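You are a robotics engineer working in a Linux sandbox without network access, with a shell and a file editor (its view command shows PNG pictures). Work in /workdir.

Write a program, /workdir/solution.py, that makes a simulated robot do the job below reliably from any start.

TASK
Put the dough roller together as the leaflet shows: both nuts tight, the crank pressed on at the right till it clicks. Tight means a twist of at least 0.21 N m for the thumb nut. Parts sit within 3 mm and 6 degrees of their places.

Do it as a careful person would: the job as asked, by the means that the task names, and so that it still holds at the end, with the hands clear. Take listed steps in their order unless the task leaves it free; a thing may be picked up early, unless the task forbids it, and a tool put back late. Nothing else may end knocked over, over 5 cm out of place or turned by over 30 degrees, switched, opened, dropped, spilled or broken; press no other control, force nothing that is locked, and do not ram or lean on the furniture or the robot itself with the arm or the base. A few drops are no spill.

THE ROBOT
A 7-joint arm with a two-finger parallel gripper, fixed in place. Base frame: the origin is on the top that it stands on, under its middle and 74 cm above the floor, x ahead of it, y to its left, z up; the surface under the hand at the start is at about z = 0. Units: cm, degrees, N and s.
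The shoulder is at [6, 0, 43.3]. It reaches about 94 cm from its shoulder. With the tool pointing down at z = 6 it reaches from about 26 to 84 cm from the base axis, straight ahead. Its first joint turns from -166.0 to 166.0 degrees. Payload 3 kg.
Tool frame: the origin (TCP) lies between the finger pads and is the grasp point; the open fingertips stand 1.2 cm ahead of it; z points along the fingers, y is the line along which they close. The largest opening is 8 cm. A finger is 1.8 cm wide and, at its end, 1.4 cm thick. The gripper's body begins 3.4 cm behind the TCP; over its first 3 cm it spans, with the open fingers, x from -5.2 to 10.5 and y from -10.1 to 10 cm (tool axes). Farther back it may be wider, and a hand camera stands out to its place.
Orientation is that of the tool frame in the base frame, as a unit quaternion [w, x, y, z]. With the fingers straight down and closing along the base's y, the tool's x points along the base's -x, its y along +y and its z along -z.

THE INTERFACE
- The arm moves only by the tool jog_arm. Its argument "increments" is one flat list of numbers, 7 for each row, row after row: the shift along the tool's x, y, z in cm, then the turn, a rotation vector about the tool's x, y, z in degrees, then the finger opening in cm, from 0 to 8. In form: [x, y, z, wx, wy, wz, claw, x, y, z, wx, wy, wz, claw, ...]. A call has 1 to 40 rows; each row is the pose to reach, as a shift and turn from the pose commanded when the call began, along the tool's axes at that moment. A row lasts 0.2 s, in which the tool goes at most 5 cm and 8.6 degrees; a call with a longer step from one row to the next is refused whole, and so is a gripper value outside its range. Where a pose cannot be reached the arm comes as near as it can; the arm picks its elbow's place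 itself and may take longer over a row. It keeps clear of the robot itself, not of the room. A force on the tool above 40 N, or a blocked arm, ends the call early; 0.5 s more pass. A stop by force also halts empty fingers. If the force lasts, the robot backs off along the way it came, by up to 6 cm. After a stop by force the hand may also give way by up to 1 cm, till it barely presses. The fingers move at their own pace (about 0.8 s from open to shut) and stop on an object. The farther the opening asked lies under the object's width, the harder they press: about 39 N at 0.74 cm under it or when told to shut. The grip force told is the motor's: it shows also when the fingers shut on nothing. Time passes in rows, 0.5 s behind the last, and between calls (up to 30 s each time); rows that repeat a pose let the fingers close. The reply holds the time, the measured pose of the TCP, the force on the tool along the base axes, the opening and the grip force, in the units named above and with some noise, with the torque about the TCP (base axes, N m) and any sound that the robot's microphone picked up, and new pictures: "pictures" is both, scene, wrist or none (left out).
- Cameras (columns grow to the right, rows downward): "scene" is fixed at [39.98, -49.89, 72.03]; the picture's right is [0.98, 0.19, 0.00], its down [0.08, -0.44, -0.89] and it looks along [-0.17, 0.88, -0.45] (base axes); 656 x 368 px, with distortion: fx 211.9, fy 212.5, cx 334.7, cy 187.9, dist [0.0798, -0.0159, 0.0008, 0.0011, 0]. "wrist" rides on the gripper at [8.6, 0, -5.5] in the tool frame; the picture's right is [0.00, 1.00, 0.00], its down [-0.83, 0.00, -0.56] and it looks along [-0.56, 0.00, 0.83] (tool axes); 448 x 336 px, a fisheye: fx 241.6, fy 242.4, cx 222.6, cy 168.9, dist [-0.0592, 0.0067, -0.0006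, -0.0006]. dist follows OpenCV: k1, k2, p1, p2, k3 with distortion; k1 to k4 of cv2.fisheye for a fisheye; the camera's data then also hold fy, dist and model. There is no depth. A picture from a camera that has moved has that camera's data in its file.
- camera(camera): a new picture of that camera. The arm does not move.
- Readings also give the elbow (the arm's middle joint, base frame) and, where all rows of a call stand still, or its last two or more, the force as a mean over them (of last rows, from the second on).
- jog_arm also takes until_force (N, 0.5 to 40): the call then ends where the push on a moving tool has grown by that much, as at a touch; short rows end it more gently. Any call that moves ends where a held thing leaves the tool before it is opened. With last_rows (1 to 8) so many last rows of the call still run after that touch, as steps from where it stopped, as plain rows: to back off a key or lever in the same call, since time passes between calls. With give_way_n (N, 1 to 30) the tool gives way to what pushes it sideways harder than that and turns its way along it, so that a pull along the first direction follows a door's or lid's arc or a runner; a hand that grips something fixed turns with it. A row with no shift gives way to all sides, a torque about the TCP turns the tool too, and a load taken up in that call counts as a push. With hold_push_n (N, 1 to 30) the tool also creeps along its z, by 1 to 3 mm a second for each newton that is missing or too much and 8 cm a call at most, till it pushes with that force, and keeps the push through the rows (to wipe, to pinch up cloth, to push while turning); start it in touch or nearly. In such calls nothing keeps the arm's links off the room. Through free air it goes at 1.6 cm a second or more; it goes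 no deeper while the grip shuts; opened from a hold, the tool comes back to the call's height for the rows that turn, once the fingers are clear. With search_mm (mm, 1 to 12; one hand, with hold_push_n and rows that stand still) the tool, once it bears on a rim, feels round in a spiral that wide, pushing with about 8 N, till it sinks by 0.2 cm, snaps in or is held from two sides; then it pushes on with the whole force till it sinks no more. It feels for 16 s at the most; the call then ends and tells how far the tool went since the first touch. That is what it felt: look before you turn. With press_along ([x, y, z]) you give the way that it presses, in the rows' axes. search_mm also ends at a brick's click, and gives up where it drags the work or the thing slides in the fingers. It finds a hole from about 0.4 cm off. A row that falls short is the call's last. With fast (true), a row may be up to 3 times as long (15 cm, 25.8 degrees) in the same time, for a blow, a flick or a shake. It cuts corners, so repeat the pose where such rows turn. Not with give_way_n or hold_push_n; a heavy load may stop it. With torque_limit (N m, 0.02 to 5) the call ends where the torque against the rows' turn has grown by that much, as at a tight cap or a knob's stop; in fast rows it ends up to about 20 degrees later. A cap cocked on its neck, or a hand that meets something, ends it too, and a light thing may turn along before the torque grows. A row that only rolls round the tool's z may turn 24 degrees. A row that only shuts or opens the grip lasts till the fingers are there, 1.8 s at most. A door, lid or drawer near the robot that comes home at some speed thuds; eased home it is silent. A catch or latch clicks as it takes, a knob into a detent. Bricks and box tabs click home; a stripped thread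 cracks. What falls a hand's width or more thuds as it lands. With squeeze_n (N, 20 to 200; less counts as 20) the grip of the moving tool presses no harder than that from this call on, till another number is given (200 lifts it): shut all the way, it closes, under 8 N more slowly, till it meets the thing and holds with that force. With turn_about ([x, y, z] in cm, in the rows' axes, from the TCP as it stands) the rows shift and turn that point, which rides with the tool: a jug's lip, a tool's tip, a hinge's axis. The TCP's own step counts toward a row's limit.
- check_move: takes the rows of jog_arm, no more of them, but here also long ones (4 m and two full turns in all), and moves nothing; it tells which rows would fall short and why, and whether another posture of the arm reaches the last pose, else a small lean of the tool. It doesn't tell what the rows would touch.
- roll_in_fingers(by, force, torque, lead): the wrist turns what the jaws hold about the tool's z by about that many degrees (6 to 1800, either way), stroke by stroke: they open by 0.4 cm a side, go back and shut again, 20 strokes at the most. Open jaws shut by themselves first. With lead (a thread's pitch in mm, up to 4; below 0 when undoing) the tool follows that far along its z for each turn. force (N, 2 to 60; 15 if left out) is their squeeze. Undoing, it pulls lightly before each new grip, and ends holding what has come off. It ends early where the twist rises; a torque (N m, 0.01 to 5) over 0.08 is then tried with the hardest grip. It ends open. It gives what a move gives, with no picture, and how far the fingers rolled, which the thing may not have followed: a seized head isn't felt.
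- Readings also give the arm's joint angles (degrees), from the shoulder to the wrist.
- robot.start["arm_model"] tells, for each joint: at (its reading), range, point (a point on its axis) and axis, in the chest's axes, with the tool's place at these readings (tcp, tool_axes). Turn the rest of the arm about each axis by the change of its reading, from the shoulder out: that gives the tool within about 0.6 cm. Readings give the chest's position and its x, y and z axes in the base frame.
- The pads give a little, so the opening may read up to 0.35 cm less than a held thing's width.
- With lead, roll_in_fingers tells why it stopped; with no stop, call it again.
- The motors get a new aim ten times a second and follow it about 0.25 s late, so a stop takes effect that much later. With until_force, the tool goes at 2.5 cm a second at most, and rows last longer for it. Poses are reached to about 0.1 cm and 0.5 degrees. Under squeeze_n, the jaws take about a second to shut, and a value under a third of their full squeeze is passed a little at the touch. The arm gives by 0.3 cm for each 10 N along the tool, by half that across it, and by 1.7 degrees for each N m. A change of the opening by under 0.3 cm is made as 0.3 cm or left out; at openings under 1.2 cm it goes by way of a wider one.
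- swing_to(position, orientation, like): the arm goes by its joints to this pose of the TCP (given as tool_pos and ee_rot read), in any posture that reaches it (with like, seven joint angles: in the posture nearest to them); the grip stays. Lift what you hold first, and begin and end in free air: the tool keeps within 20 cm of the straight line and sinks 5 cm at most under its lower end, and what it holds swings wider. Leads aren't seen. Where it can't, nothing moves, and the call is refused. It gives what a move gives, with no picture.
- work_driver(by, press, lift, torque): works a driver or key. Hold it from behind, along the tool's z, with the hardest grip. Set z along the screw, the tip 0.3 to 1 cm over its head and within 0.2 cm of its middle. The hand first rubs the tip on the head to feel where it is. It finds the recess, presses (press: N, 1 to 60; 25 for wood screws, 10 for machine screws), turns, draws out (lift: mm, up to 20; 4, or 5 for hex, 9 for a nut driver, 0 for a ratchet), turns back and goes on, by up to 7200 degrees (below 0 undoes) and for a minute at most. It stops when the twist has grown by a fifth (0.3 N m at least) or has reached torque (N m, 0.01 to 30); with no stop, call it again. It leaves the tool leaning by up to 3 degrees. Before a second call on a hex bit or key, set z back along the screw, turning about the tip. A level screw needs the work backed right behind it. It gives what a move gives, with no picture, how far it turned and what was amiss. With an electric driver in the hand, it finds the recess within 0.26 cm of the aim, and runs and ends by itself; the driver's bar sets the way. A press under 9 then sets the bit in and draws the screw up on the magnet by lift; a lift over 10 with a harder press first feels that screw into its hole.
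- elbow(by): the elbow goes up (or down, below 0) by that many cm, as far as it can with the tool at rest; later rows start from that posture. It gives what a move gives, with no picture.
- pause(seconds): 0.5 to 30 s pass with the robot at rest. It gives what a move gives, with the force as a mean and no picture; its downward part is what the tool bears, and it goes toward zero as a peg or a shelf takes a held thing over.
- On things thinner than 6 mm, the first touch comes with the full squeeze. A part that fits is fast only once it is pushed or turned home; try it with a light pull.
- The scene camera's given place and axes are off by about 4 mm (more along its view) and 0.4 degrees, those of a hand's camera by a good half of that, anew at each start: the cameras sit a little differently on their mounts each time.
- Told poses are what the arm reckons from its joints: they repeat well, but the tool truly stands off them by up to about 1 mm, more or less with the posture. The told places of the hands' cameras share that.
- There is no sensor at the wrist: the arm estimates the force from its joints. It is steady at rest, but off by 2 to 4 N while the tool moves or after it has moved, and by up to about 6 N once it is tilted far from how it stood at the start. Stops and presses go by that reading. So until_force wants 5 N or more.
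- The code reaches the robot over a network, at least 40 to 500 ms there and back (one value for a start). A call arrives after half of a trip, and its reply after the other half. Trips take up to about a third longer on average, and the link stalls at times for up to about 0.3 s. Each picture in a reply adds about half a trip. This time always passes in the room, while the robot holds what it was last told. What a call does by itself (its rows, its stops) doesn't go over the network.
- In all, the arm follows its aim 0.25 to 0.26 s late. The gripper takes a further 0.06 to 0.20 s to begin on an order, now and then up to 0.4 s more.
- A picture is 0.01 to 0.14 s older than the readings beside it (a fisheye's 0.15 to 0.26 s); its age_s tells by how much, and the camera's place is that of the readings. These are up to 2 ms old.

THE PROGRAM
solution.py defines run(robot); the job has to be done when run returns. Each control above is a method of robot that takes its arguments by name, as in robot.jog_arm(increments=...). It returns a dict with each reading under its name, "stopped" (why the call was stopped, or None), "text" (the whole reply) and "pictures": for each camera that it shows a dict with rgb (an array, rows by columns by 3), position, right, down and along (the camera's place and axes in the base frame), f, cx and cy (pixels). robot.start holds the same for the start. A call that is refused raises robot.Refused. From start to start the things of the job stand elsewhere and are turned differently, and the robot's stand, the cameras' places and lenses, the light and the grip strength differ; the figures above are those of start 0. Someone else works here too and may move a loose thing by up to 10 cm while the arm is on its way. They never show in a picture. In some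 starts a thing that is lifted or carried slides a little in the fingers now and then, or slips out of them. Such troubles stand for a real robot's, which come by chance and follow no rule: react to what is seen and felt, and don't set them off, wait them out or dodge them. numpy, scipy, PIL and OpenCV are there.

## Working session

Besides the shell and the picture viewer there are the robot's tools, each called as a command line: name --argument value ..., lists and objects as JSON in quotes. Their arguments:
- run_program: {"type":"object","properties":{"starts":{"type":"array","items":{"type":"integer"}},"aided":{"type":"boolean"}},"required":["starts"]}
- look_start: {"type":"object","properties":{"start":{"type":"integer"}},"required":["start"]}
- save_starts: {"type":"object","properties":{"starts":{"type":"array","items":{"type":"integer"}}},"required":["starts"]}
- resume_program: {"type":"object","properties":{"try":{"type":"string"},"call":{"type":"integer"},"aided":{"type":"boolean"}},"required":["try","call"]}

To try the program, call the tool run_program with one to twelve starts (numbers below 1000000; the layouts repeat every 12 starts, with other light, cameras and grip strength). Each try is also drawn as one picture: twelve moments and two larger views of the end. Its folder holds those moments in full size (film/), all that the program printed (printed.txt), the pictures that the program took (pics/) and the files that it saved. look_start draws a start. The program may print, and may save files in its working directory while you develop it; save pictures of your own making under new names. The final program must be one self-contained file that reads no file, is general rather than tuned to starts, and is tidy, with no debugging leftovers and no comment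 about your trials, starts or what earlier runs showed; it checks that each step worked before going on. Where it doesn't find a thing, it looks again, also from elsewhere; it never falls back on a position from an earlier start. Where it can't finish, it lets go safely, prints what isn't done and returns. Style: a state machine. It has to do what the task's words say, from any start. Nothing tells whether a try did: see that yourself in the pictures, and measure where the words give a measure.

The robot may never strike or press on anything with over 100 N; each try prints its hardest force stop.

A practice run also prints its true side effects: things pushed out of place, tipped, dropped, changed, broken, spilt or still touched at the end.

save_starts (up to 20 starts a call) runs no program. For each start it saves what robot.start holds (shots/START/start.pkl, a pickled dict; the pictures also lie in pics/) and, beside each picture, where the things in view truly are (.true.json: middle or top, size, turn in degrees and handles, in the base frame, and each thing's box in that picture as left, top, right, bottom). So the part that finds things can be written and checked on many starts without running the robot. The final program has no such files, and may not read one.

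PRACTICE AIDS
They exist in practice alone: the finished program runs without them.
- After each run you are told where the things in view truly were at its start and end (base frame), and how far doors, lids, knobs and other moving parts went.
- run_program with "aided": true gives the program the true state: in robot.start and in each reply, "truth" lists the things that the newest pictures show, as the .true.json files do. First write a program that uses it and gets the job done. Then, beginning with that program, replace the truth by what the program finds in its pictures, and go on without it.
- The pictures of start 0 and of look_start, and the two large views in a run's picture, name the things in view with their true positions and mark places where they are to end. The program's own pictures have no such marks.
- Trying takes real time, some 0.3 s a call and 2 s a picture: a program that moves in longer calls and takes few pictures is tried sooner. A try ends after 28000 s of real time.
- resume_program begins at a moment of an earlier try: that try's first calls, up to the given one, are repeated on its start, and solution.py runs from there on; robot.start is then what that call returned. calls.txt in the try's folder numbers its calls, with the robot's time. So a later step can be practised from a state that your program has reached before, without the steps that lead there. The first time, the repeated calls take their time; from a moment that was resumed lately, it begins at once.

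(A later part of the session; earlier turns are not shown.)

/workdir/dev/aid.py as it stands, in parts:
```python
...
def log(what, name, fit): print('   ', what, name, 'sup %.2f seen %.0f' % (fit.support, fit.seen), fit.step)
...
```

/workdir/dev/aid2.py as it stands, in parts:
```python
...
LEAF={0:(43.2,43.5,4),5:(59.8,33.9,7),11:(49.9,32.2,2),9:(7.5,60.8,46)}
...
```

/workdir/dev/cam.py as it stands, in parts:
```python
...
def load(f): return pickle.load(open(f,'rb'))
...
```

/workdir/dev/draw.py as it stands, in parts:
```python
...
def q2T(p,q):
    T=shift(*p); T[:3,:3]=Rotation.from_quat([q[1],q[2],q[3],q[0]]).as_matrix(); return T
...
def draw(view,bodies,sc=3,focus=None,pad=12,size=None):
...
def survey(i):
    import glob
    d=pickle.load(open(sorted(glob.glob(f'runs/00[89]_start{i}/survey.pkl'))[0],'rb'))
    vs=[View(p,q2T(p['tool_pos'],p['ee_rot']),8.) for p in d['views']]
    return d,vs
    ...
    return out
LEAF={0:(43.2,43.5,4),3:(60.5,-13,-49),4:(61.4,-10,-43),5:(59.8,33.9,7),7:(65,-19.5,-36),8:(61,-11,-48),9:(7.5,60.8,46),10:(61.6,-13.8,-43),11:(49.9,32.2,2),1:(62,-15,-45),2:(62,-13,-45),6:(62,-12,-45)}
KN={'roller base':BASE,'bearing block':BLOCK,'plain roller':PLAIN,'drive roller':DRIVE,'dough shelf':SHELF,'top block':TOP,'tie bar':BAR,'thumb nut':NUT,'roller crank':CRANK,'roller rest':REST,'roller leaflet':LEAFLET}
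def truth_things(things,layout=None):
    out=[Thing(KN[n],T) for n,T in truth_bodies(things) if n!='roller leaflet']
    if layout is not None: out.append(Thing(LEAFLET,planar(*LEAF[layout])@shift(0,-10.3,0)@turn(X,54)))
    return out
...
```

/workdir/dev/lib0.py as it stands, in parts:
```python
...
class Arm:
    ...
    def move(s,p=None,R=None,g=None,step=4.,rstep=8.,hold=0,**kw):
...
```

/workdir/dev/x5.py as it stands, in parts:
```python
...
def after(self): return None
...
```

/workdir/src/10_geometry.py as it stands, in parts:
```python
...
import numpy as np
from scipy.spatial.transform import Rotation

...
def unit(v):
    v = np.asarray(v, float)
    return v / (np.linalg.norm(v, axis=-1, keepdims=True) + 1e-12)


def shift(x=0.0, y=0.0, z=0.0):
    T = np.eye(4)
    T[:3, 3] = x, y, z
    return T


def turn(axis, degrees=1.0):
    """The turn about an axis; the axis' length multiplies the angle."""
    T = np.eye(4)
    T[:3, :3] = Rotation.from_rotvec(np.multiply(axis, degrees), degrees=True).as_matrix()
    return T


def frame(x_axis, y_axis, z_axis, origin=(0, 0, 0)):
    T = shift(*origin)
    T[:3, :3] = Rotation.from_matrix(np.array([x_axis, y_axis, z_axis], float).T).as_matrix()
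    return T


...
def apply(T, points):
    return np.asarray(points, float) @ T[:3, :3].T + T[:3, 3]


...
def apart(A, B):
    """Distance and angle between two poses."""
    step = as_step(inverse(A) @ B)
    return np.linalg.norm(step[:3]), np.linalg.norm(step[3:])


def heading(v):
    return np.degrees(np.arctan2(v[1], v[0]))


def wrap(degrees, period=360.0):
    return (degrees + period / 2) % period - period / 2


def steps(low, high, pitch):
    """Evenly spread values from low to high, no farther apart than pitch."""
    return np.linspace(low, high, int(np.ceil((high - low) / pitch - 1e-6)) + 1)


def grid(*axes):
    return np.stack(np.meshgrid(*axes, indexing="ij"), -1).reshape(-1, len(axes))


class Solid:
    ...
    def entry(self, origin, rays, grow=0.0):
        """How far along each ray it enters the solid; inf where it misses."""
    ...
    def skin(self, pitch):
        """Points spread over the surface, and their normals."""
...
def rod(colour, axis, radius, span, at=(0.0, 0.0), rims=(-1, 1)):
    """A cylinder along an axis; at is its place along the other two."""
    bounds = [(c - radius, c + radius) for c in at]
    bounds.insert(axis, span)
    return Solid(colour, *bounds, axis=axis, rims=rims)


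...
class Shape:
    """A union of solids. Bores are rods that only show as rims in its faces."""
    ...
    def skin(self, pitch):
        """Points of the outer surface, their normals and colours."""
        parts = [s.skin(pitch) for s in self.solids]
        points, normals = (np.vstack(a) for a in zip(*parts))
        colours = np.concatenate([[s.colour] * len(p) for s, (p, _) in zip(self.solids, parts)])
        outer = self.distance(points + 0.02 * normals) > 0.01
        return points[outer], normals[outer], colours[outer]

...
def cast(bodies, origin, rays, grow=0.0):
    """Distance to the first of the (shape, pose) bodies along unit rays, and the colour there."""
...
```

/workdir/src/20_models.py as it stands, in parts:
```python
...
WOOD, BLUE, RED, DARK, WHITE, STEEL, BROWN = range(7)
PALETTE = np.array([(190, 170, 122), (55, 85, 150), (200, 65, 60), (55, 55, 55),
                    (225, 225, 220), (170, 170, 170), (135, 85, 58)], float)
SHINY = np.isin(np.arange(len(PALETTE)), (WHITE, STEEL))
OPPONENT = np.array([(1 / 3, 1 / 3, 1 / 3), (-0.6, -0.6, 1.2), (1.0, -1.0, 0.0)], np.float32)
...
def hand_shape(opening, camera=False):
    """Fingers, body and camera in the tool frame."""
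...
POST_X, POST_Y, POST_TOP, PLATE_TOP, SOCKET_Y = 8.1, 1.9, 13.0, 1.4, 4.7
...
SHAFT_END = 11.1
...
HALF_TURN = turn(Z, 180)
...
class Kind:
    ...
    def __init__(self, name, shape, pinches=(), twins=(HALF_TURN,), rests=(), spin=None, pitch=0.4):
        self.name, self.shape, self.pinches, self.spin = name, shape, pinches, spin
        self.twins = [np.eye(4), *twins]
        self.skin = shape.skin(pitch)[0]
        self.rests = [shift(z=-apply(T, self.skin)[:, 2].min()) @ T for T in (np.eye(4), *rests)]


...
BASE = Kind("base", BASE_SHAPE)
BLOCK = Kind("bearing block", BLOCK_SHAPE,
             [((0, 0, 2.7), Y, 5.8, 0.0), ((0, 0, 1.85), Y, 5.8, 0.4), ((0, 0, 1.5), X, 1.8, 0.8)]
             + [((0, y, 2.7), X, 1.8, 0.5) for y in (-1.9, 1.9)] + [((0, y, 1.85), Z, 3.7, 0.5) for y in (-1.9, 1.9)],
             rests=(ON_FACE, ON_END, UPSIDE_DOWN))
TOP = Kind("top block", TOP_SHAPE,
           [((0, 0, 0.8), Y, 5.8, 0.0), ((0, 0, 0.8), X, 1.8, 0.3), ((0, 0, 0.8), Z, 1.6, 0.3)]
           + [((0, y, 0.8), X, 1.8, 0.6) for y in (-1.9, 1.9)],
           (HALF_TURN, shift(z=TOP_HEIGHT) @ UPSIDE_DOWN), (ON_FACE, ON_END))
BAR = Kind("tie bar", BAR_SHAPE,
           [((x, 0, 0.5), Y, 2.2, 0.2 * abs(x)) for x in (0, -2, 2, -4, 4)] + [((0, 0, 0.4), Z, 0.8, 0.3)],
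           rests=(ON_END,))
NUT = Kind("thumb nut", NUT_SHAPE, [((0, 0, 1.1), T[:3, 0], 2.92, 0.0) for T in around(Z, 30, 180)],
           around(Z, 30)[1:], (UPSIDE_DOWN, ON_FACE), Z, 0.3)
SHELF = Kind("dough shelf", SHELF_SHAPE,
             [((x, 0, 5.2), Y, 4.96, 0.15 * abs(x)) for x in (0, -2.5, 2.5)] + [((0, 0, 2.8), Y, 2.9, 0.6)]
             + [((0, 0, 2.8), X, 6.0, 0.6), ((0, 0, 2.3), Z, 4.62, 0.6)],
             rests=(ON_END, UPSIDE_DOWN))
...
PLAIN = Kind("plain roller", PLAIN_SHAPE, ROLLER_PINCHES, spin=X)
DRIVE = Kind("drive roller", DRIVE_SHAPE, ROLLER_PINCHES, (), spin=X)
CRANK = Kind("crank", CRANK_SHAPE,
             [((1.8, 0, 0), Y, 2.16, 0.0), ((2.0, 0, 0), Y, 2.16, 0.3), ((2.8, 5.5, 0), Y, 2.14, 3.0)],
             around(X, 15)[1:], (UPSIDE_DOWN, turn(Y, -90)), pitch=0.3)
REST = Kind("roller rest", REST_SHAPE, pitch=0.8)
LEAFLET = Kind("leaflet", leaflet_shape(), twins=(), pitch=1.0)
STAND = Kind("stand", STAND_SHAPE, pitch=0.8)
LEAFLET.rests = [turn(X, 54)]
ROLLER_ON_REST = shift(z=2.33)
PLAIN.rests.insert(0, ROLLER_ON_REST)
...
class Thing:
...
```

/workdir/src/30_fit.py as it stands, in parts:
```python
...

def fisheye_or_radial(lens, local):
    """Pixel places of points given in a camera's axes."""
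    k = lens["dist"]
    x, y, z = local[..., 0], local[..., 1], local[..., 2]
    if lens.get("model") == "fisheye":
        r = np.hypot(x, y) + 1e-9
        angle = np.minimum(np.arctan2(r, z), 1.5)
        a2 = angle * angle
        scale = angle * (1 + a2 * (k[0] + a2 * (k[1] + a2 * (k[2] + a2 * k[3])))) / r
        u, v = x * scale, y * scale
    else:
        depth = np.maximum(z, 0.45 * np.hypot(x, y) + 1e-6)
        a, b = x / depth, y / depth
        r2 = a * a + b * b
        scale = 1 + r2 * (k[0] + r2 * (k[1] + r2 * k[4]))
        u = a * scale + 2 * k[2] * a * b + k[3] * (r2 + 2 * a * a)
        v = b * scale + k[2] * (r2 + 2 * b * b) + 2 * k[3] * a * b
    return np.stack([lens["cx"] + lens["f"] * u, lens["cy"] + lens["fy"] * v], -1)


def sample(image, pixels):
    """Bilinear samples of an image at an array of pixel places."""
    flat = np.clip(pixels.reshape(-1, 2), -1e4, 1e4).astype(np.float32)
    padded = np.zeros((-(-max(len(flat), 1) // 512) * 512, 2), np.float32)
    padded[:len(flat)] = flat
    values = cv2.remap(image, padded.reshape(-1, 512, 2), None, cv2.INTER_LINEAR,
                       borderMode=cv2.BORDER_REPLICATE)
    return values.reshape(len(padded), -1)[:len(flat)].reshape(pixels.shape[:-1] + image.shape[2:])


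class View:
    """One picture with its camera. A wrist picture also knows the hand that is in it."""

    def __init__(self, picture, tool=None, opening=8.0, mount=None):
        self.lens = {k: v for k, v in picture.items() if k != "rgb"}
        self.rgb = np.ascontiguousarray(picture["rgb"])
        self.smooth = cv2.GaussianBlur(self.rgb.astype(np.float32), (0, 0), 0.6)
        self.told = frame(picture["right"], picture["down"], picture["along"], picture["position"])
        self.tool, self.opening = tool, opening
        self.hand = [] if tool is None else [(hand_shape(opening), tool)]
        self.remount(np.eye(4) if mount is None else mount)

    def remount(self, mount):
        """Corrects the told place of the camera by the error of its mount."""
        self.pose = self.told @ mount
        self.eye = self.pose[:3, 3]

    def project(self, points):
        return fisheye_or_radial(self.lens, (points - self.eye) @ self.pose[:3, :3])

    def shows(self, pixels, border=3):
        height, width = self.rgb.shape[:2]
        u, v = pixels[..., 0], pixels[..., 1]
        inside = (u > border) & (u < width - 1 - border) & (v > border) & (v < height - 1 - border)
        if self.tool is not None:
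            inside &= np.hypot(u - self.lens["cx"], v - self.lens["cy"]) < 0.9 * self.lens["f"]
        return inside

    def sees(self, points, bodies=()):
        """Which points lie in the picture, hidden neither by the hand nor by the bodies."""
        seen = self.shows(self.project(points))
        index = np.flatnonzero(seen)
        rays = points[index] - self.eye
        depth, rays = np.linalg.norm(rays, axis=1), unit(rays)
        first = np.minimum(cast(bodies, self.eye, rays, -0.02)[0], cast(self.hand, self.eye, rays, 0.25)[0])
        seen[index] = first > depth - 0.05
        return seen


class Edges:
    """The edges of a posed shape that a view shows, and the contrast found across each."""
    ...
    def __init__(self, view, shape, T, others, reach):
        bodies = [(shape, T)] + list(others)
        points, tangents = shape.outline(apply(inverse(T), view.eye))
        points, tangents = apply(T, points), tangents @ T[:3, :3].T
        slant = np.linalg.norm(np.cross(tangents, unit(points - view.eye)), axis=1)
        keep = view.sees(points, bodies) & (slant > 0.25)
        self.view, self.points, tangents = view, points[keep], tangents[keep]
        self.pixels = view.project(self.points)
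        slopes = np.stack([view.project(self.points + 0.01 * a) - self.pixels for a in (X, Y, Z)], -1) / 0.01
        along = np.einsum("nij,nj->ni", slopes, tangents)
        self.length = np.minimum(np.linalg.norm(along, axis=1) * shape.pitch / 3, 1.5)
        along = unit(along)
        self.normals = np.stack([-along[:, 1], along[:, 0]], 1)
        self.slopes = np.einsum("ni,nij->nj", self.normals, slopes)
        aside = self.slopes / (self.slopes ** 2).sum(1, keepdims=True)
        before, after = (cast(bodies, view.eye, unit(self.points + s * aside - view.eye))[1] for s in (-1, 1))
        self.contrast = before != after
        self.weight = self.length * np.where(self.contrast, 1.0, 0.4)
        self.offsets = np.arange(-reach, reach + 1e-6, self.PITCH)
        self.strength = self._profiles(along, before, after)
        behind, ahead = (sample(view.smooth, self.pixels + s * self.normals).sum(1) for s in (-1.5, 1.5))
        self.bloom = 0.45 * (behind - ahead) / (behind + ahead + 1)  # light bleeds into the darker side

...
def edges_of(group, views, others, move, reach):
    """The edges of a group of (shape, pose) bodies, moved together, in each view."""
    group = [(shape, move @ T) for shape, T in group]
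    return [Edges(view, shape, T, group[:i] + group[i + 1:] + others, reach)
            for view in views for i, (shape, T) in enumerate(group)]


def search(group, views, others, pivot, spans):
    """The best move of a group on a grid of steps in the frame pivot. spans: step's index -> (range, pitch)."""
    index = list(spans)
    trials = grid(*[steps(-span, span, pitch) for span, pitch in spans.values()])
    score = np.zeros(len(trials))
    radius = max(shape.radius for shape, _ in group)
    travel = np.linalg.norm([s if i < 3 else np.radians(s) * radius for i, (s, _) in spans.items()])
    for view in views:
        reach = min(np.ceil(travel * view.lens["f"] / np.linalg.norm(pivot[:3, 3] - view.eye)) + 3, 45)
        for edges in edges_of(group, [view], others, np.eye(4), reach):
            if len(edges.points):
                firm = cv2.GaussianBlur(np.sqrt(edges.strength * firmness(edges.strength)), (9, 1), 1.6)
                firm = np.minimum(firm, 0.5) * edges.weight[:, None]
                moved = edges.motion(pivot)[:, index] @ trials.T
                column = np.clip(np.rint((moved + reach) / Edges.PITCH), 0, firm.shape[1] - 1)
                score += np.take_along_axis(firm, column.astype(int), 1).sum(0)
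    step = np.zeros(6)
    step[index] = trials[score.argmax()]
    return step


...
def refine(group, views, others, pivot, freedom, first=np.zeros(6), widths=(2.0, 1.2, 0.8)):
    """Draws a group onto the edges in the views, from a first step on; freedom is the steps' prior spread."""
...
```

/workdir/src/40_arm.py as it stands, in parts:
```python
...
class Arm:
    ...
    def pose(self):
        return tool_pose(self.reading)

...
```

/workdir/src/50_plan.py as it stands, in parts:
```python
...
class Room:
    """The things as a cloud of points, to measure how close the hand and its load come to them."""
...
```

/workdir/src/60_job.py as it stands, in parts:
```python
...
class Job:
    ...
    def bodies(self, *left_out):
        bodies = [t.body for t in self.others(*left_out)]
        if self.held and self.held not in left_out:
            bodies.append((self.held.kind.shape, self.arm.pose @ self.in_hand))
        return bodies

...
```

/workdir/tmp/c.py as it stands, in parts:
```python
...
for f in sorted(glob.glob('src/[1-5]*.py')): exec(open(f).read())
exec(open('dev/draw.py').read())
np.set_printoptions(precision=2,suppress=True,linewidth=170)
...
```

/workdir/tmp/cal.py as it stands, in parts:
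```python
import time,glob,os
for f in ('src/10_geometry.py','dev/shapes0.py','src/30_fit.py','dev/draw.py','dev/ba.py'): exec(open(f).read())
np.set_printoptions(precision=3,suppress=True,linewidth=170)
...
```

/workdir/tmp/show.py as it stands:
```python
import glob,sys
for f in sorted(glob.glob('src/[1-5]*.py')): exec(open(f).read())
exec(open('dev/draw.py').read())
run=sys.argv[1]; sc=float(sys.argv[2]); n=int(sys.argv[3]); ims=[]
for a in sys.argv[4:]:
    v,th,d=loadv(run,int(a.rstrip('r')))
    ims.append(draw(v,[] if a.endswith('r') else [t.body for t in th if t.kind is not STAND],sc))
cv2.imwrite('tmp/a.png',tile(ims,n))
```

```bash
cd /workdir && python - <<'EOF'
s=open('src/30_fit.py').read()
a=s.index('def fisheye_or_radial'); b=s.index('def sample(')
s=s[:a]+'''def ramp(values, zero, one):
    return np.clip((values - zero) / (one - zero), 0, 1)


'''+s[b:]
a=s.index('class View:'); b=s.index('    def sees(self')
s=s[:a]+'''class View:
    """One picture of the wrist camera, with the hand that is in it."""

    def __init__(self, picture, tool, opening, mount):
        self.rgb = np.ascontiguousarray(picture["rgb"])
        self.smooth = cv2.GaussianBlur(self.rgb.astype(np.float32), (0, 0), 0.6)
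        self.focus, self.axis = np.array([picture["f"], picture["fy"]]), np.array([picture["cx"], picture["cy"]])
        self.distortion = np.r_[1, picture["dist"]]
        self.told = frame(picture["right"], picture["down"], picture["along"], picture["position"])
        self.tool, self.hand = tool, [(hand_shape(opening), tool)]
        self.remount(mount)

    def remount(self, mount):
        """Corrects the told place of the camera by the error of its mount."""
        self.pose = self.told @ mount
        self.eye = self.pose[:3, 3]

    def bent(self, angle):
        return angle * np.polyval(self.distortion[::-1], angle * angle)

    def project(self, points):
        local = (points - self.eye) @ self.pose[:3, :3]
        aside = np.hypot(local[..., :1], local[..., 1:2]) + 1e-9
        angle = np.minimum(np.arctan2(aside, local[..., 2:]), 1.5)
        return self.axis + self.focus * local[..., :2] * self.bent(angle) / aside

    def rays(self, pixels):
        aside, angles = (pixels - self.axis) / self.focus, steps(0, 1.5, 0.01)
        angle = np.interp(np.linalg.norm(aside, axis=1), self.bent(angles), angles)[:, None]
        return np.c_[unit(aside) * np.sin(angle), np.cos(angle)] @ self.pose[:3, :3].T

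    def shows(self, pixels, border=3):
        height, width = self.rgb.shape[:2]
        u, v = pixels[..., 0], pixels[..., 1]
        return ((u > border) & (u < width - 1 - border) & (v > border) & (v < height - 1 - border)
                & (np.hypot(u - self.axis[0], v - self.axis[1]) < 0.9 * self.focus[0]))

'''+s[b:]
s=s.replace('view.lens["f"]','view.focus[0]')
open('src/30_fit.py','w').write(s)
s=open('dev/draw.py').read()
s=s.replace("View(p,q2T(p['tool_pos'],p['ee_rot']),8.)","View(p,q2T(p['tool_pos'],p['ee_rot']),8.,np.eye(4))")
open('dev/draw.py','w').write(s)
EOF
cat > src/35_find.py <<'EOF'


# ---------------------------------------------------------------- finding things by their colours

ALIKE = np.eye(len(PALETTE), dtype=bool) | (SHINY[:, None] & SHINY)


def tones(view):
    """Lightness, blueness and redness of each pixel."""
    return np.log(view.smooth + 12) @ OPPONENT.T


def table_hue(views):
    """Blueness and redness of the table, which is the large yellow part of these views."""
    hues = np.vstack([tones(view)[40:-80:3, 60:-60:3, 1:].reshape(-1, 2) for view in views])
    hue = np.percentile(hues[:, 0], 15), 0
    for _ in range(4):
        hue = np.median(hues[np.abs(hues[:, 0] - hue[0]) < 0.1], 0)
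    return hue


def tint(view, hue):
    """Gives a view its tints: how well each pixel fits each colour of the palette, from 0 to 1."""
    light, blue, red = np.moveaxis(tones(view) - np.float32([0, *hue]), -1, 0)
    wood = ramp(blue, 0.25, 0.12) * ramp(red, 0.2, 0.08) + 1e-3
    light = light - cv2.GaussianBlur(light * wood, (0, 0), 16) / cv2.GaussianBlur(wood, (0, 0), 16)
    is_blue, is_red = ramp(blue, 0.48, 0.66), ramp(red, 0.35, 0.55)
    dark = ramp(light, -0.4, -0.75) * ramp(red, 0.15, 0.05) * (1 - is_blue)
    grey = ramp(blue, 0.1, 0.26) * (1 - is_blue)
    view.tints = np.float32(np.dstack([wood * (1 - dark), is_blue, is_red, dark, grey * ramp(light, -0.55, -0.05),
                                       grey * (1 - 0.6 * dark), ramp(red, 0.04, 0.18) * (1 - is_red)]))
    return view


class Chart:
    """What some views show of a square of the table, level by level, besides the known bodies."""

    def __init__(self, views, known, centre, radius, pitch):
        self.pitch, self.views, self.levels = pitch, views, {}
        marks = np.arange(-radius, radius, pitch)
        self.cells = (grid(marks, marks) + centre[:2]).reshape(len(marks), len(marks), 2)
        self.behind = []
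        for view in views:
            height, width = view.rgb.shape[:2]
            rays = view.rays(grid(np.arange(1, height, 3), np.arange(1, width, 3))[:, ::-1])
            depth, colour = cast(known, view.eye, rays, 0.15)
            depth[np.isfinite(cast(view.hand, view.eye, rays, 0.25)[0])] = 0
            self.behind.append([a.reshape(-1, len(range(1, width, 3))) for a in (depth, colour)])

    def level(self, z, colour):
        """The share of the views that show this colour at each cell, this high over the table."""
        if (z, colour) not in self.levels:
            points = np.dstack([self.cells, np.full(self.cells.shape[:2], z)])
            total, count = 0.03, 0.1
            for view, (depth, known) in zip(self.views, self.behind):
                pixels = view.project(points)
                at = tuple(np.clip(pixels[..., 1 - i] // 3, 0, depth.shape[i] - 1).astype(int) for i in (0, 1))
                seen = view.shows(pixels) & (np.linalg.norm(points - view.eye, axis=-1) < depth[at] + 0.3)
                seen &= ~(ALIKE[colour, known[at]] & np.isfinite(depth[at]))
                total, count = total + seen * sample(view.tints[..., colour].copy(), pixels), count + seen
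            self.levels[z, colour] = np.float32(total / count)
        return self.levels[z, colour]

    def stencils(self, shape, rest):
        """For each level and colour: weights over the top of a resting shape, and negative ones round it."""
        size = int((np.linalg.norm(apply(rest, shape.centre)[:2]) + shape.radius) / self.pitch) + 5
        marks = np.arange(-size, size + 1) * self.pitch
        rays = unit(np.c_[grid(marks, marks), np.full(len(marks) ** 2, -1000.0)])
        depth, colour = (a.reshape(len(marks), -1) for a in cast([(shape, rest)], 1000 * Z, rays))
        top = 1000 + depth * rays[:, 2].reshape(depth.shape)
        away, nearest = ndimage.distance_transform_edt(np.isinf(depth), return_indices=True)
        inside, ring = away == 0, (away > 1.5) & (away < 3.5)
        weight = inside / inside.sum() - ring / ring.sum()
        top, colour = np.rint(top[tuple(nearest)] / (2 * self.pitch)) * 2 * self.pitch, colour[tuple(nearest)]
        for z, c in set(zip(top.ravel(), colour.ravel())):
            stencil = np.float32(weight * (top == z) * (colour == c))
            if np.abs(stencil).sum() > 0.03:
                yield self.level(z, c), stencil

    def candidates(self, kind, rests, count):
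        """The poses at which the kind fits the colours best."""
        best, poses = np.full(self.cells.shape[:2], -np.inf), []
        which = np.zeros(best.shape, int)
        for rest in rests:
            stencils = list(self.stencils(kind.shape, rest))
            size = len(stencils[0][1])
            for yaw in steps(0, 360, np.degrees(1.6 * self.pitch / kind.shape.radius))[:-1]:
                turned = cv2.getRotationMatrix2D((size // 2, size // 2), yaw, 1.0)
                score = sum(cv2.filter2D(level, -1, cv2.warpAffine(stencil, turned, (size, size)),
                                         borderType=cv2.BORDER_REPLICATE) for level, stencil in stencils)
                which[score > best] = len(poses)
                best = np.maximum(best, score)
                poses.append(turn(Z, yaw) @ rest)
        for _ in range(count):
            at = np.unravel_index(best.argmax(), best.shape)
            yield best[at], shift(*self.cells[at]) @ poses[which[at]]
            best[np.linalg.norm(self.cells - self.cells[at], axis=-1) < max(2.0, kind.shape.radius / 3)] = -np.inf
EOF
sed -i 's/^from scipy.spatial.transform import Rotation/from scipy import ndimage\nfrom scipy.spatial.transform import Rotation/' src/10_geometry.py
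cat > tmp/d.py <<'EOF'
import glob,sys,time,json
for f in sorted(glob.glob('src/[1-5]*.py')): exec(open(f).read())
exec(open('dev/draw.py').read())
np.set_printoptions(precision=1,suppress=True,linewidth=170)
for i in map(int,sys.argv[1:]):
    d,vs=survey(i)
    things=truth_things(json.load(open(f'shots/{i}/pics/000_scene.true.json'))['things'],i)
    base=[t for t in things if t.kind is BASE][0]
    hue=table_hue(vs); [tint(v,hue) for v in vs]
    known=[Thing(STAND,np.eye(4))]
    print('L',i,hue*100)
    for kind,pitch in ((BASE,.8),(LEAFLET,1.2),(BLOCK,.4),(NUT,.4),(TOP,.4),(SHELF,.4),(PLAIN,.4),(DRIVE,.4),(BAR,.4),(CRANK,.4),(REST,.8)):
        t0=time.time()
        ch=Chart(vs,[t.body for t in known],base.middle,46,pitch)
        tr=[t for t in things if t.kind is kind]
        out=''
        for sc,T in ch.candidates(kind,kind.rests[:1],len(tr)+2):
            e=min([(np.linalg.norm(apply(T,kind.shape.centre)-t.middle),wrap(heading(T[:,0])-heading(t.pose[:,0]),180)) for t in tr] or [(0,0)])
            out+=' %.2f(%.1f,%.0f)'%(sc,*e)
        print('  %-14s'%kind.name,out,'t%.1f'%(time.time()-t0))
        known+=tr
EOF
python tmp/d.py 0 1 5
```

```text
L 0 [-49.9  12.9]
  base            0.75(1.4,3) 0.39(4.6,3) 0.38(5.5,-8) t0.2
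  leaflet         0.56(0.7,0) 0.43(8.3,-8) 0.39(5.2,29) t1.0
  bearing block   0.82(0.2,0) 0.76(0.6,-1) 0.75(0.5,-2) 0.74(0.5,3) 0.48(2.2,-10) 0.46(1.8,11) t0.3
  thumb nut       0.85(0.3,-16) 0.85(0.6,1) 0.23(7.9,-16) 0.22(58.9,-16) t0.2
  top block       0.74(0.5,-1) 0.42(0.7,-2) 0.39(1.7,-1) 0.36(2.6,5) t0.2
  dough shelf     0.87(0.4,-2) 0.70(0.2,0) 0.65(2.2,-2) 0.53(2.9,-2) t0.9
  plain roller    0.79(0.5,-1) 0.66(7.9,-1) 0.53(3.8,-5) t1.0
  drive roller    0.71(0.6,1) 0.50(3.5,1) 0.48(2.2,-1) t0.8
  tie bar         0.89(0.4,1) 0.73(3.1,1) 0.67(3.6,1) t0.3
  crank           0.63(0.3,-2) 0.36(5.4,2) 0.32(5.4,25) t0.6
  roller rest     0.38(0.0,0) 0.26(0.0,0) t0.2
L 1 [-43.2   6.9]
  base            0.77(1.4,-0) 0.42(4.3,-87) 0.41(5.3,87) t0.2
  leaflet         0.49(3.7,-5) 0.43(56.5,2) 0.39(6.4,-13) t1.0
  bearing block   0.80(0.2,2) 0.75(0.1,-2) 0.73(0.6,-2) 0.68(0.7,-5) 0.43(1.9,-3) 0.42(2.2,7) t0.3
  thumb nut       0.86(0.4,41) 0.76(0.6,74) 0.23(12.8,-41) 0.22(14.8,25) t0.2
  top block       0.81(0.6,3) 0.73(0.5,2) 0.45(2.6,3) 0.40(2.1,8) t0.2
  dough shelf     0.71(0.4,1) 0.63(0.2,3) 0.53(27.1,1) 0.50(48.8,71) t0.8
  plain roller    0.80(0.2,-1) 0.69(7.8,1) 0.54(8.2,1) t0.9
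  drive roller    0.75(0.4,2) 0.56(1.8,-0) 0.48(3.8,5) t0.8
  tie bar         0.89(0.1,1) 0.71(3.3,1) 0.68(3.8,1) t0.3
  crank           0.64(0.2,-0) 0.36(0.5,-23) 0.33(11.3,4) t0.6
  roller rest     0.33(0.4,1) 0.21(27.7,-7) 0.20(2.8,63) t0.1
L 5 [-60.6  18.2]
  base            0.57(1.4,-1) 0.36(51.1,-28) 0.36(5.3,87) t0.2
  leaflet         0.50(1.4,1) 0.42(9.5,-3) 0.40(55.5,-13) t1.0
  bearing block   0.78(0.6,-2) 0.76(0.4,1) 0.75(0.6,-1) 0.69(0.4,1) 0.43(1.7,7) 0.41(2.1,-28) t0.3
  thumb nut       0.87(0.1,-3) 0.77(0.1,6) 0.22(8.8,-3) 0.22(13.1,-3) t0.2
  top block       0.70(0.4,-1) 0.62(0.5,-8) 0.36(2.1,-1) 0.35(30.8,-8) t0.2
  dough shelf     0.64(0.1,1) 0.58(0.5,-2) 0.56(26.1,-4) 0.45(28.3,-4) t0.8
  plain roller    0.80(0.4,0) 0.62(7.9,0) 0.50(3.6,2) t0.9
  drive roller    0.67(0.3,-0) 0.51(1.9,-2) 0.46(3.5,3) t0.8
  tie bar         0.92(0.1,1) 0.71(3.3,1) 0.70(3.1,1) t0.3
  crank           0.58(0.5,-4) 0.36(1.4,-27) 0.32(6.0,7) t0.6
  roller rest     0.43(0.0,0) 0.31(0.0,0) t0.1
```

```bash
cd /workdir && sed -i 's/^LEAFLET.rests = \[turn(X, 54)\]/BASE.rests, LEAFLET.rests = [np.eye(4)], [turn(X, 54)]/' src/20_models.py && cat > tmp/d.py <<'EOF'
import glob,sys,time,json
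for f in sorted(glob.glob('src/[1-5]*.py')): exec(open(f).read())
exec(open('dev/draw.py').read())
np.set_printoptions(precision=1,suppress=True,linewidth=170)
res={}
for i in map(int,sys.argv[1:]):
    d,vs=survey(i)
    things=truth_things(json.load(open(f'shots/{i}/pics/000_scene.true.json'))['things'],i)
    base=[t for t in things if t.kind is BASE][0]
    hue=table_hue(vs); [tint(v,hue) for v in vs]
    known=[Thing(STAND,np.eye(4))]
    for kind,pitch in ((BASE,.8),(LEAFLET,1.2),(BLOCK,.4),(NUT,.4),(TOP,.4),(SHELF,.4),(PLAIN,.4),(DRIVE,.4),(BAR,.4),(CRANK,.4),(REST,.8)):
        t0=time.time()
        tr=[t for t in things if t.kind is kind]
        for rnd in (0,1):
            ch=Chart(vs,[t.body for t in known],base.middle,46,pitch)
            for sc,T in ch.candidates(kind,kind.rests[:1],len(tr)+2):
                pv=shift(*apply(T,kind.shape.centre))
                scene=[(kind.shape,T)],vs,[t.body for t in known],pv
                a=np.degrees(1.6*pitch/kind.shape.radius)
                fit=refine(*scene,[pitch,pitch,.03,.05,.05,a/2],search(*scene,{0:(1.5*pitch,pitch/4),1:(1.5*pitch,pitch/4),5:(a,a/4)}))
                T=fit.move@T
                e=min([(np.linalg.norm(apply(T,kind.shape.centre)-t.middle),wrap(heading(T[:,0])-heading(t.pose[:,0]),180)) for t in tr] or [(0,0)])
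                gap=Room(known).gap(kind.shape,[T],1)
                res.setdefault((kind.name,rnd),[]).append((i,sc,fit.support,*e,gap))
            if rnd==0: known+=tr
import pickle; pickle.dump(res,open('tmp/res.pkl','wb'))
for (k,rnd),a in res.items():
    a=np.array(a)
    if rnd==0:
        lim=5 if k=='leaflet' else 1.0
        ok=a[:,3]<lim
        print('%-14s'%k,'true n',ok.sum(),'col %.2f sup %.2f sum %.2f'%(a[ok,1].min(),a[ok,2].min(),(a[ok,1]+a[ok,2]).min()),'err %.2f %.1f'%(a[ok,3].max(),np.abs(a[ok,4]).max()),'gap %.2f'%a[ok,5].min(),end=' | ')
        if (~ok).any(): print('false col %.2f sup %.2f sum %.2f'%(a[~ok,1].max(),a[~ok,2].max(),(a[~ok,1]+a[~ok,2]).max()),end=' | ')
    else:
        a=a[a[:,5]>-.25]
        print('absent col %.2f sup %.2f sum %.2f'%(a[:,1].max(),a[:,2].max(),(a[:,1]+a[:,2]).max()) if len(a) else '')
EOF
time python tmp/d.py 0 1 2 3 4 5 6 7 8 9 10 11
```

```text
base           true n 12 col 0.58 sup 0.48 sum 1.22 err 0.46 0.5 gap 1.00 | false col 0.44 sup 0.33 sum 0.76 | absent col 0.41 sup 0.27 sum 0.64
leaflet        true n 13 col 0.40 sup 0.08 sum 0.49 err 4.46 29.6 gap 1.00 | false col 0.51 sup 0.55 sum 1.06 | absent col 0.43 sup 0.51 sum 0.87
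bearing block  true n 48 col 0.60 sup 0.56 sum 1.22 err 0.62 1.4 gap 1.00 | false col 0.48 sup 0.60 sum 1.00 | absent col 0.34 sup 0.91 sum 1.18
thumb nut      true n 24 col 0.76 sup 0.64 sum 1.41 err 0.77 67.4 gap 1.00 | false col 0.23 sup 0.72 sum 0.94 | absent col 0.27 sup 0.94 sum 1.20
top block      true n 29 col 0.30 sup 0.34 sum 0.67 err 0.97 1.7 gap 1.00 | false col 0.45 sup 0.61 sum 0.94 | absent col 0.44 sup 0.89 sum 1.16
dough shelf    true n 28 col 0.49 sup 0.55 sum 1.04 err 0.68 1.1 gap 1.00 | false col 0.62 sup 0.53 sum 1.11 | absent col 0.57 sup 0.46 sum 1.02
plain roller   true n 12 col 0.74 sup 0.55 sum 1.28 err 0.58 0.8 gap 1.00 | false col 0.69 sup 0.60 sum 1.24 | absent col 0.69 sup 0.60 sum 1.24
drive roller   true n 12 col 0.62 sup 0.37 sum 1.03 err 0.62 1.0 gap 1.00 | false col 0.56 sup 0.40 sum 0.88 | absent col 0.48 sup 0.38 sum 0.82
tie bar        true n 12 col 0.77 sup 0.63 sum 1.44 err 0.57 0.8 gap 1.00 | false col 0.73 sup 0.71 sum 1.39 | absent col 0.53 sup 0.50 sum 0.94
crank          true n 28 col 0.31 sup 0.21 sum 0.56 err 0.94 26.9 gap 1.00 | false col 0.37 sup 0.41 sum 0.75 | absent col 0.30 sup 0.43 sum 0.71
roller rest    true n 22 col 0.24 sup 0.11 sum 0.35 err 0.55 0.7 gap -0.01 | false col 0.25 sup 0.58 sum 0.79 | absent col 0.43 sup 0.82 sum 1.07
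real	3m18.804s
user	3m59.755s
sys	0m0.657s
```

```bash
cd /workdir && cat >> src/35_find.py <<'EOF'


def likeness(shape, T, views, others):
    """How well the views bear out a posed shape's colours (0 to 1), and how much of it they should show."""
    points, _, colours = shape.skin(max(0.3, shape.radius / 15))
    points, fill, rim, seen = apply(T, points), [], [], 0
    for view in views:
        shown = view.sees(points, [(shape, T)] + others)
        fill.append(sample(view.tints, view.project(points[shown]))[np.arange(shown.sum()), colours[shown]])
        edges = Edges(view, shape, T, others, 1)
        across = sample(view.tints, edges.pixels + 2 * edges.normals) - sample(view.tints, edges.pixels - 2 * edges.normals)
        rows = np.flatnonzero(~ALIKE[edges.before, edges.after])
        rim.append((across[rows, edges.after[rows]] - across[rows, edges.before[rows]]) / 2)
        seen += shown.mean()
    fill, rim = np.concatenate(fill), np.concatenate(rim)
    return fill.sum() / (len(fill) + 5), rim.sum() / (len(rim) + 5), seen
EOF
python - <<'EOF'
s=open('src/30_fit.py').read()
s=s.replace("        self.contrast = before != after\n","        self.before, self.after, self.contrast = before, after, before != after\n")
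open('src/30_fit.py','w').write(s)
s=open('tmp/d.py').read()
s=s.replace("(i,sc,fit.support,*e,gap)","(i,sc,fit.support,*e,gap,*likeness(kind.shape,T,vs,[t.body for t in known]),rnd)").replace("len(tr)+2","len(tr)+1+rnd")
s=s[:s.index('for (k,rnd),a')]
s=s.replace("    for kind,pitch in","    LEAF.update({1:(61.5,-11.5,-49),})\n    for kind,pitch in")
open('tmp/d.py','w').write(s)
EOF
cat > tmp/d2.py <<'EOF'
import pickle,numpy as np
res=pickle.load(open('tmp/res.pkl','rb'))
for (k,rnd),a in res.items():
    a=np.array(a); F=lambda a,f:' '.join('%.2f'%f(x) for x in (a[:,1],a[:,2],a[:,6],a[:,7],a[:,6]*a[:,7]))
    if rnd==0:
        lim=5 if k=='leaflet' else 0.9
        ok=(a[:,3]<lim)&((np.abs(a[:,4])<4)|(k=='thumb nut')|((k=='leaflet')&(np.abs(a[:,4])<12)))
        print('%-14s'%k,'true n%2d'%ok.sum(),F(a[ok],np.min),end=' | ')
        if (~ok).any(): print('false',F(a[~ok],np.max),end=' | ')
    else:
        a=a[a[:,5]>-.25]
        print('absent',F(a,np.max) if len(a) else '')
np.set_printoptions(precision=2,suppress=True,linewidth=170)
print(np.array(res['leaflet',0])[:,[0,1,2,3,4,6,7]])
EOF
python tmp/d.py 0 1 2 3 4 5 6 7 8 9 10 11; python tmp/d2.py
```

```text
base           true n12 0.58 0.48 0.56 0.32 0.18 | false 0.44 0.33 0.63 0.17 0.10 | absent 0.41 0.27 0.63 0.25 0.15
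leaflet        true n 9 0.50 0.36 0.75 0.62 0.50 | false 0.51 0.55 0.82 0.81 0.61 | absent 0.43 0.51 0.72 0.42 0.26
bearing block  true n48 0.60 0.56 0.27 0.56 0.18 | false 0.48 0.57 0.46 0.45 0.19 | absent 0.34 0.91 0.63 0.82 0.49
thumb nut      true n24 0.76 0.64 0.56 0.77 0.51 | false 0.23 0.60 0.00 0.41 0.00 | absent 0.27 0.94 0.74 0.90 0.65
top block      true n26 0.30 0.41 0.34 0.40 0.19 | false 0.45 0.57 0.49 0.44 0.21 | absent 0.44 0.89 0.57 0.85 0.48
dough shelf    true n27 0.52 0.57 0.62 0.50 0.34 | false 0.62 0.53 0.78 0.52 0.41 | absent 0.57 0.46 0.76 0.32 0.17
plain roller   true n12 0.74 0.55 0.67 0.75 0.50 | false 0.69 0.60 0.53 0.52 0.27 | absent 0.69 0.60 0.79 0.52 0.37
drive roller   true n12 0.62 0.37 0.44 0.38 0.18 | false 0.56 0.38 0.54 0.24 0.12 | absent 0.48 0.38 0.89 0.49 0.41
tie bar        true n12 0.77 0.63 0.50 0.69 0.35 | false 0.73 0.71 0.67 0.80 0.53 | absent 0.53 0.50 0.84 0.85 0.52
crank          true n18 0.31 0.34 0.45 0.43 0.21 | false 0.39 0.41 0.54 0.43 0.22 | absent 0.30 0.43 0.53 0.67 0.35
roller rest    true n12 0.33 0.38 0.31 0.24 0.08 | false 0.25 0.58 0.27 0.69 0.02 | absent 0.43 0.82 0.44 0.69 0.18
[[  0.     0.56   0.5    0.68   0.42   0.78   0.76]
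 [  0.     0.43   0.42  10.35   0.09   0.68   0.45]
 [  1.     0.49   0.55   7.65  -0.08   0.75   0.81]
 [  1.     0.43   0.18  57.31   1.24   0.65   0.18]
 [  2.     0.51   0.55  12.76  -1.86   0.82   0.63]
 [  2.     0.41   0.15  10.57 -14.44   0.72   0.16]
 [  3.     0.56   0.62   0.36  -0.47   0.81   0.79]
 [  3.     0.42   0.47  10.1   -0.57   0.73   0.47]
 [  4.     0.54   0.73   0.54   0.25   0.78   0.83]
 [  4.     0.41   0.17  58.06   6.68   0.59   0.09]
 [  5.     0.5    0.47   1.04  -0.02   0.78   0.65]
 [  5.     0.42   0.45   9.69   0.16   0.66   0.57]
 [  6.     0.5    0.35  13.49  11.38   0.82   0.53]
 [  6.     0.39   0.14   9.14  -3.22   0.63   0.08]
 [  7.     0.51   0.49   0.25  -0.55   0.81   0.62]
 [  7.     0.38   0.46  10.24  -0.56   0.68   0.56]
 [  8.     0.54   0.49   0.72   0.38   0.75   0.76]
 [  8.     0.4    0.15   4.46 -15.14   0.59   0.05]
 [  9.     0.55   0.65   0.57   0.04   0.81   0.8 ]
 [  9.     0.41   0.1    3.9   29.64   0.64   0.06]
 [ 10.     0.53   0.67   0.93   0.44   0.77   0.83]
 [ 10.     0.43   0.43   9.58   0.34   0.66   0.46]
 [ 11.     0.57   0.36   0.81   0.04   0.77   0.7 ]
 [ 11.     0.41   0.11  16.76  73.77   0.65   0.11]]
```

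```bash
cd /workdir && python - <<'EOF'
s=open('src/35_find.py').read()
s=s[:s.index('def likeness')]
s+='''def outline_match(shape, T, views, others):
    """How well the colours on both sides of a posed shape's outline are those that it should part (0 to 1)."""
    matches = []
    for edges in edges_of([(shape, T)], views, others, np.eye(4), 1):
        before, after = (sample(edges.view.tints, edges.pixels + side * edges.normals) for side in (-2, 2))
        rows = np.flatnonzero(~ALIKE[edges.before, edges.after])
        matches.append(((after - before)[rows, edges.after[rows]] + (before - after)[rows, edges.before[rows]]) / 2)
    matches = np.concatenate(matches)
    return matches.sum() / (len(matches) + 10)


def right_way_round(kind, T, views, others):
    """Of a pose and its half turn, the one at which the views show what tells the kind's ends apart."""
    poses = [T, T @ HALF_TURN]
    support = [refine([(kind.telltale, P)], views, others + [(kind.shape, P)], P, [0.05] * 6).support for P in poses]
    SUP.append(support)
    return poses[int(np.argmax(support))]


def find(kind, count, views, known, centre, radius, rests=None):
    """Up to count things of a kind that lie round a centre, besides the known things. The surest comes first."""
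    pitch = 0.4 if kind.shape.radius < 12 else 0.055 * kind.shape.radius
    bodies, angle = [t.body for t in known], np.degrees(1.6 * pitch / kind.shape.radius)
    chart, ranked = Chart(views, bodies, centre, radius, pitch), []
    for score, T in chart.candidates(kind, rests or kind.rests[:1], count + 2):
        scene = [(kind.shape, T)], views, bodies, shift(*apply(T, kind.shape.centre))
        if score < kind.doubt:
            break
        first = search(*scene, {0: (1.5 * pitch, pitch / 4), 1: (1.5 * pitch, pitch / 4), 5: (angle, angle / 4)})
        T = refine(*scene, [pitch, pitch, 0.03, 0.05, 0.05, angle / 2], first).move @ T
        match = outline_match(kind.shape, T, views, bodies)
        if match > 0.2:
            ranked.append((score + match, T))
    found = []
    for _, T in sorted(ranked, key=lambda entry: -entry[0]):
        if len(found) < count and Room(known + found).gap(kind.shape, [T], 0.1) > -0.3:
            found.append(Thing(kind, right_way_round(kind, T, views, bodies) if kind.telltale else T))
    return found
'''
open('src/35_find.py','w').write(s)
s=open('src/20_models.py').read()
s=s.replace("        self.twins = [np.eye(4), *twins]\n","        self.twins, self.telltale, self.doubt = [np.eye(4), *twins], None, 0.3\n")
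s=s.replace("ROLLER_ON_REST = ","""BASE.telltale = Shape([rod(STEEL, 2, 0.39, (10.4, 12.85), (x, POST_Y), rims=(1,)) for x in (-POST_X, POST_X)])
DRIVE.telltale = Shape([rod(STEEL, 0, 0.59, (9.5, SHAFT_END), rims=(1,))])
ROLLER_ON_REST = """)
open('src/20_models.py','w').write(s)
EOF
cat > tmp/d.py <<'EOF'
import glob,sys,time,json
for f in sorted(glob.glob('src/[1-5]*.py')): exec(open(f).read())
exec(open('dev/draw.py').read())
np.set_printoptions(precision=2,suppress=True,linewidth=170)
for i in map(int,sys.argv[1:]):
    d,vs=survey(i); SUP=[]
    things=truth_things(json.load(open(f'shots/{i}/pics/000_scene.true.json'))['things'],i)
    base=[t for t in things if t.kind is BASE][0]
    hue=table_hue(vs); [tint(v,hue) for v in vs]
    known=[Thing(STAND,np.eye(4))]; out=''; t0=time.time()
    for kind,n in ((BASE,1),(LEAFLET,1),(BLOCK,4),(NUT,2),(TOP,2),(SHELF,2),(PLAIN,1),(DRIVE,1),(BAR,1),(CRANK,1),(REST,1)):
        tr=[t for t in things if t.kind is kind]
        fs=find(kind,n,vs,known,base.middle,46); known+=fs
        if len(fs)<n: out+=' MISSING '+kind.name
        for f in fs:
            e=min([(np.linalg.norm(f.middle-t.middle),wrap(heading(f.pose[:,0])-heading(t.pose[:,0]),360 if kind in (BASE,DRIVE,CRANK,LEAFLET) else 180)) for t in tr] or [(0,0)])
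            if e[0]>.9 or (abs(e[1])>3 and kind is not NUT): out+=' %s(%.1f,%.0f)'%(kind.name,*e)
            if kind is LEAFLET: L=f.pose@turn(X,-54)@shift(0,10.3,0); out+=' L(%.1f,%.1f,%.0f)'%(*L[:2,3],heading(L[:,0]))
    print(i,out,np.ravel(SUP),'t%.0f'%(time.time()-t0))
EOF
python tmp/d.py 0 1 2 3 4 5 6 7 8 9 10 11
```

```text
0  L(42.8,44.1,4) [0.7  0.1  0.57 0.11] t8
1  leaflet(5.1,-4) L(66.6,-17.2,-49) MISSING roller rest [0.25 0.53 0.41 0.04] t8
2  leaflet(12.8,-2) L(67.2,-24.7,-47) [0.62 0.2  0.4  0.05] t8
3  L(60.7,-12.7,-49) [0.48 0.01 0.55 0.01] t8
4  L(61.6,-9.5,-43) [0.08 0.48 0.52 0.19] t8
5  leaflet(1.0,0) L(60.1,34.9,7) [0.83 0.13 0.48 0.17] t8
6  leaflet(13.5,11) L(69.8,-22.8,-34) [0.57 0.03 0.5  0.04] t8
7  L(65.1,-19.3,-37) [0.33 0.04 0.48 0.03] t8
8  L(61.0,-10.3,-48) [0.62 0.09 0.44 0.11] t8
9  L(6.9,60.9,46) [0.03 0.72 0.54 0.01] t8
10  leaflet(0.9,0) L(61.7,-12.9,-43) [0.53 0.02 0.57 0.17] t8
11  L(49.5,32.9,2) [0.07 0.4  0.38 0.05] t8
```

```bash
cd /workdir && sed -i 's/,1:(62,-15,-45),2:(62,-13,-45),6:(62,-12,-45)/,1:(66.6,-17.2,-49),2:(67.2,-24.7,-47),6:(69.8,-22.8,-34)/' dev/draw.py && grep -n -B1 "roller" runs/013_start0/printed.txt | head -30; python - <<'EOF'
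import json
for t in json.load(open('/workdir/shots/1/pics/000_scene.true.json'))['things']:
    if 'roll' in t['name']: print(t)
EOF
python tmp/show.py 013_start0 1.5 2 12 27
```

```text
35-    verify bearing block sup 0.77 seen 67 [-0.04 -0.01  0.08  0.1  -0.45  0.15] [0.02 0.05 0.14 0.86 0.5  0.51]
36:plain roller fin r28 w 3.5 [-1.2  0.   0. ] lean 12 cam-1 short 0.0 cost 0.4 1.9 0.2
37-    look 12 t=132
38:    locate plain roller sup 0.79 seen 177 [-0.06  0.03  0.04 -0.    0.01 -0.38] [0.02 0.01 0.02 0.05 0.05 0.09]
--
41-    base  sup 0.68 seen 322 [-0.12 -0.02  0.08 -0.02  0.14 -0.32] [0.01 0.01 0.01 0.04 0.05 0.05]
42:    held plain roller sup 0.69 seen 134 [ 0.04  0.12 -0.06 -0.01  1.91  0.11] [0.01 0.01 0.01 0.39 0.14 0.12]
--
44-    look 14 t=155
45:    verify plain roller sup 0.75 seen 163 [-0.01 -0.02  0.02 -0.    0.53 -0.04] [0.01 0.01 0.01 1.   0.14 0.07]
--
93-    verify bearing block sup 0.88 seen 60 [ 0.02  0.    0.07  0.13 -1.61 -0.58] [0.02 0.05 0.11 0.85 0.43 0.4 ]
94:drive roller fin r36 w 3.5 [2.4 0.  0. ] lean 12 cam-1 short 0.0 cost 0.6 0.0 0.1
95-    look 27 t=316
96:    locate drive roller sup 0.70 seen 184 [-0.06 -0.34  0.02 -0.   -0.01 -0.35] [0.02 0.01 0.02 0.05 0.05 0.08]
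--
99-    base  sup 0.53 seen 199 [-0.15 -0.02  0.04  0.02  0.07 -0.32] [0.01 0.01 0.02 0.05 0.06 0.09]
100:    held drive roller sup 0.46 seen 122 [ 0.23 -0.07 -0.18 -0.02 -3.68 -0.21] [0.01 0.01 0.01 0.39 0.12 0.12]
--
102-    look 29 t=338
103:    verify drive roller sup 0.61 seen 149 [ 0.09 -0.02  0.16  0.   -0.15  0.04] [0.04 0.01 0.02 1.   0.15 0.06]
{'name': 'roller base', 'centre': [40.4, -38.3, 6.5], 'size': [19.0, 15.0, 13.0], 'yaw': -49.0, 'tilt': 0, 'foot_top_z': [0.0, 13.0], 'box': [265, 210, 349, 299]}
{'name': 'plain roller', 'centre': [29.8, -18.7, 2.3], 'size': [3.5, 3.5, 18.4], 'yaw': 50.0, 'tilt': 90, 'foot_top_z': [0.5, 4.2], 'box': [174, 257, 255, 314]}
{'name': 'drive roller', 'centre': [35.8, -13.0, 2.3], 'size': [3.5, 3.5, 20.5], 'yaw': -130.0, 'tilt': 90, 'foot_top_z': [0.5, 4.2], 'box': [164, 236, 248, 287]}
{'name': 'roller crank', 'centre': [49.7, -70.2, 1.1], 'size': [7.7, 2.2, 5.0], 'yaw': 29.0, 'tilt': 90, 'foot_top_z': [0.0, 2.2], 'box': [401, 229, 423, 254]}
{'name': 'roller rest', 'centre': [32.4, -15.6, 0.8], 'size': [12.0, 14.0, 1.6], 'yaw': -40.0, 'tilt': 0, 'foot_top_z': [0.0, 1.6], 'box': [184, 253, 251, 315]}
```

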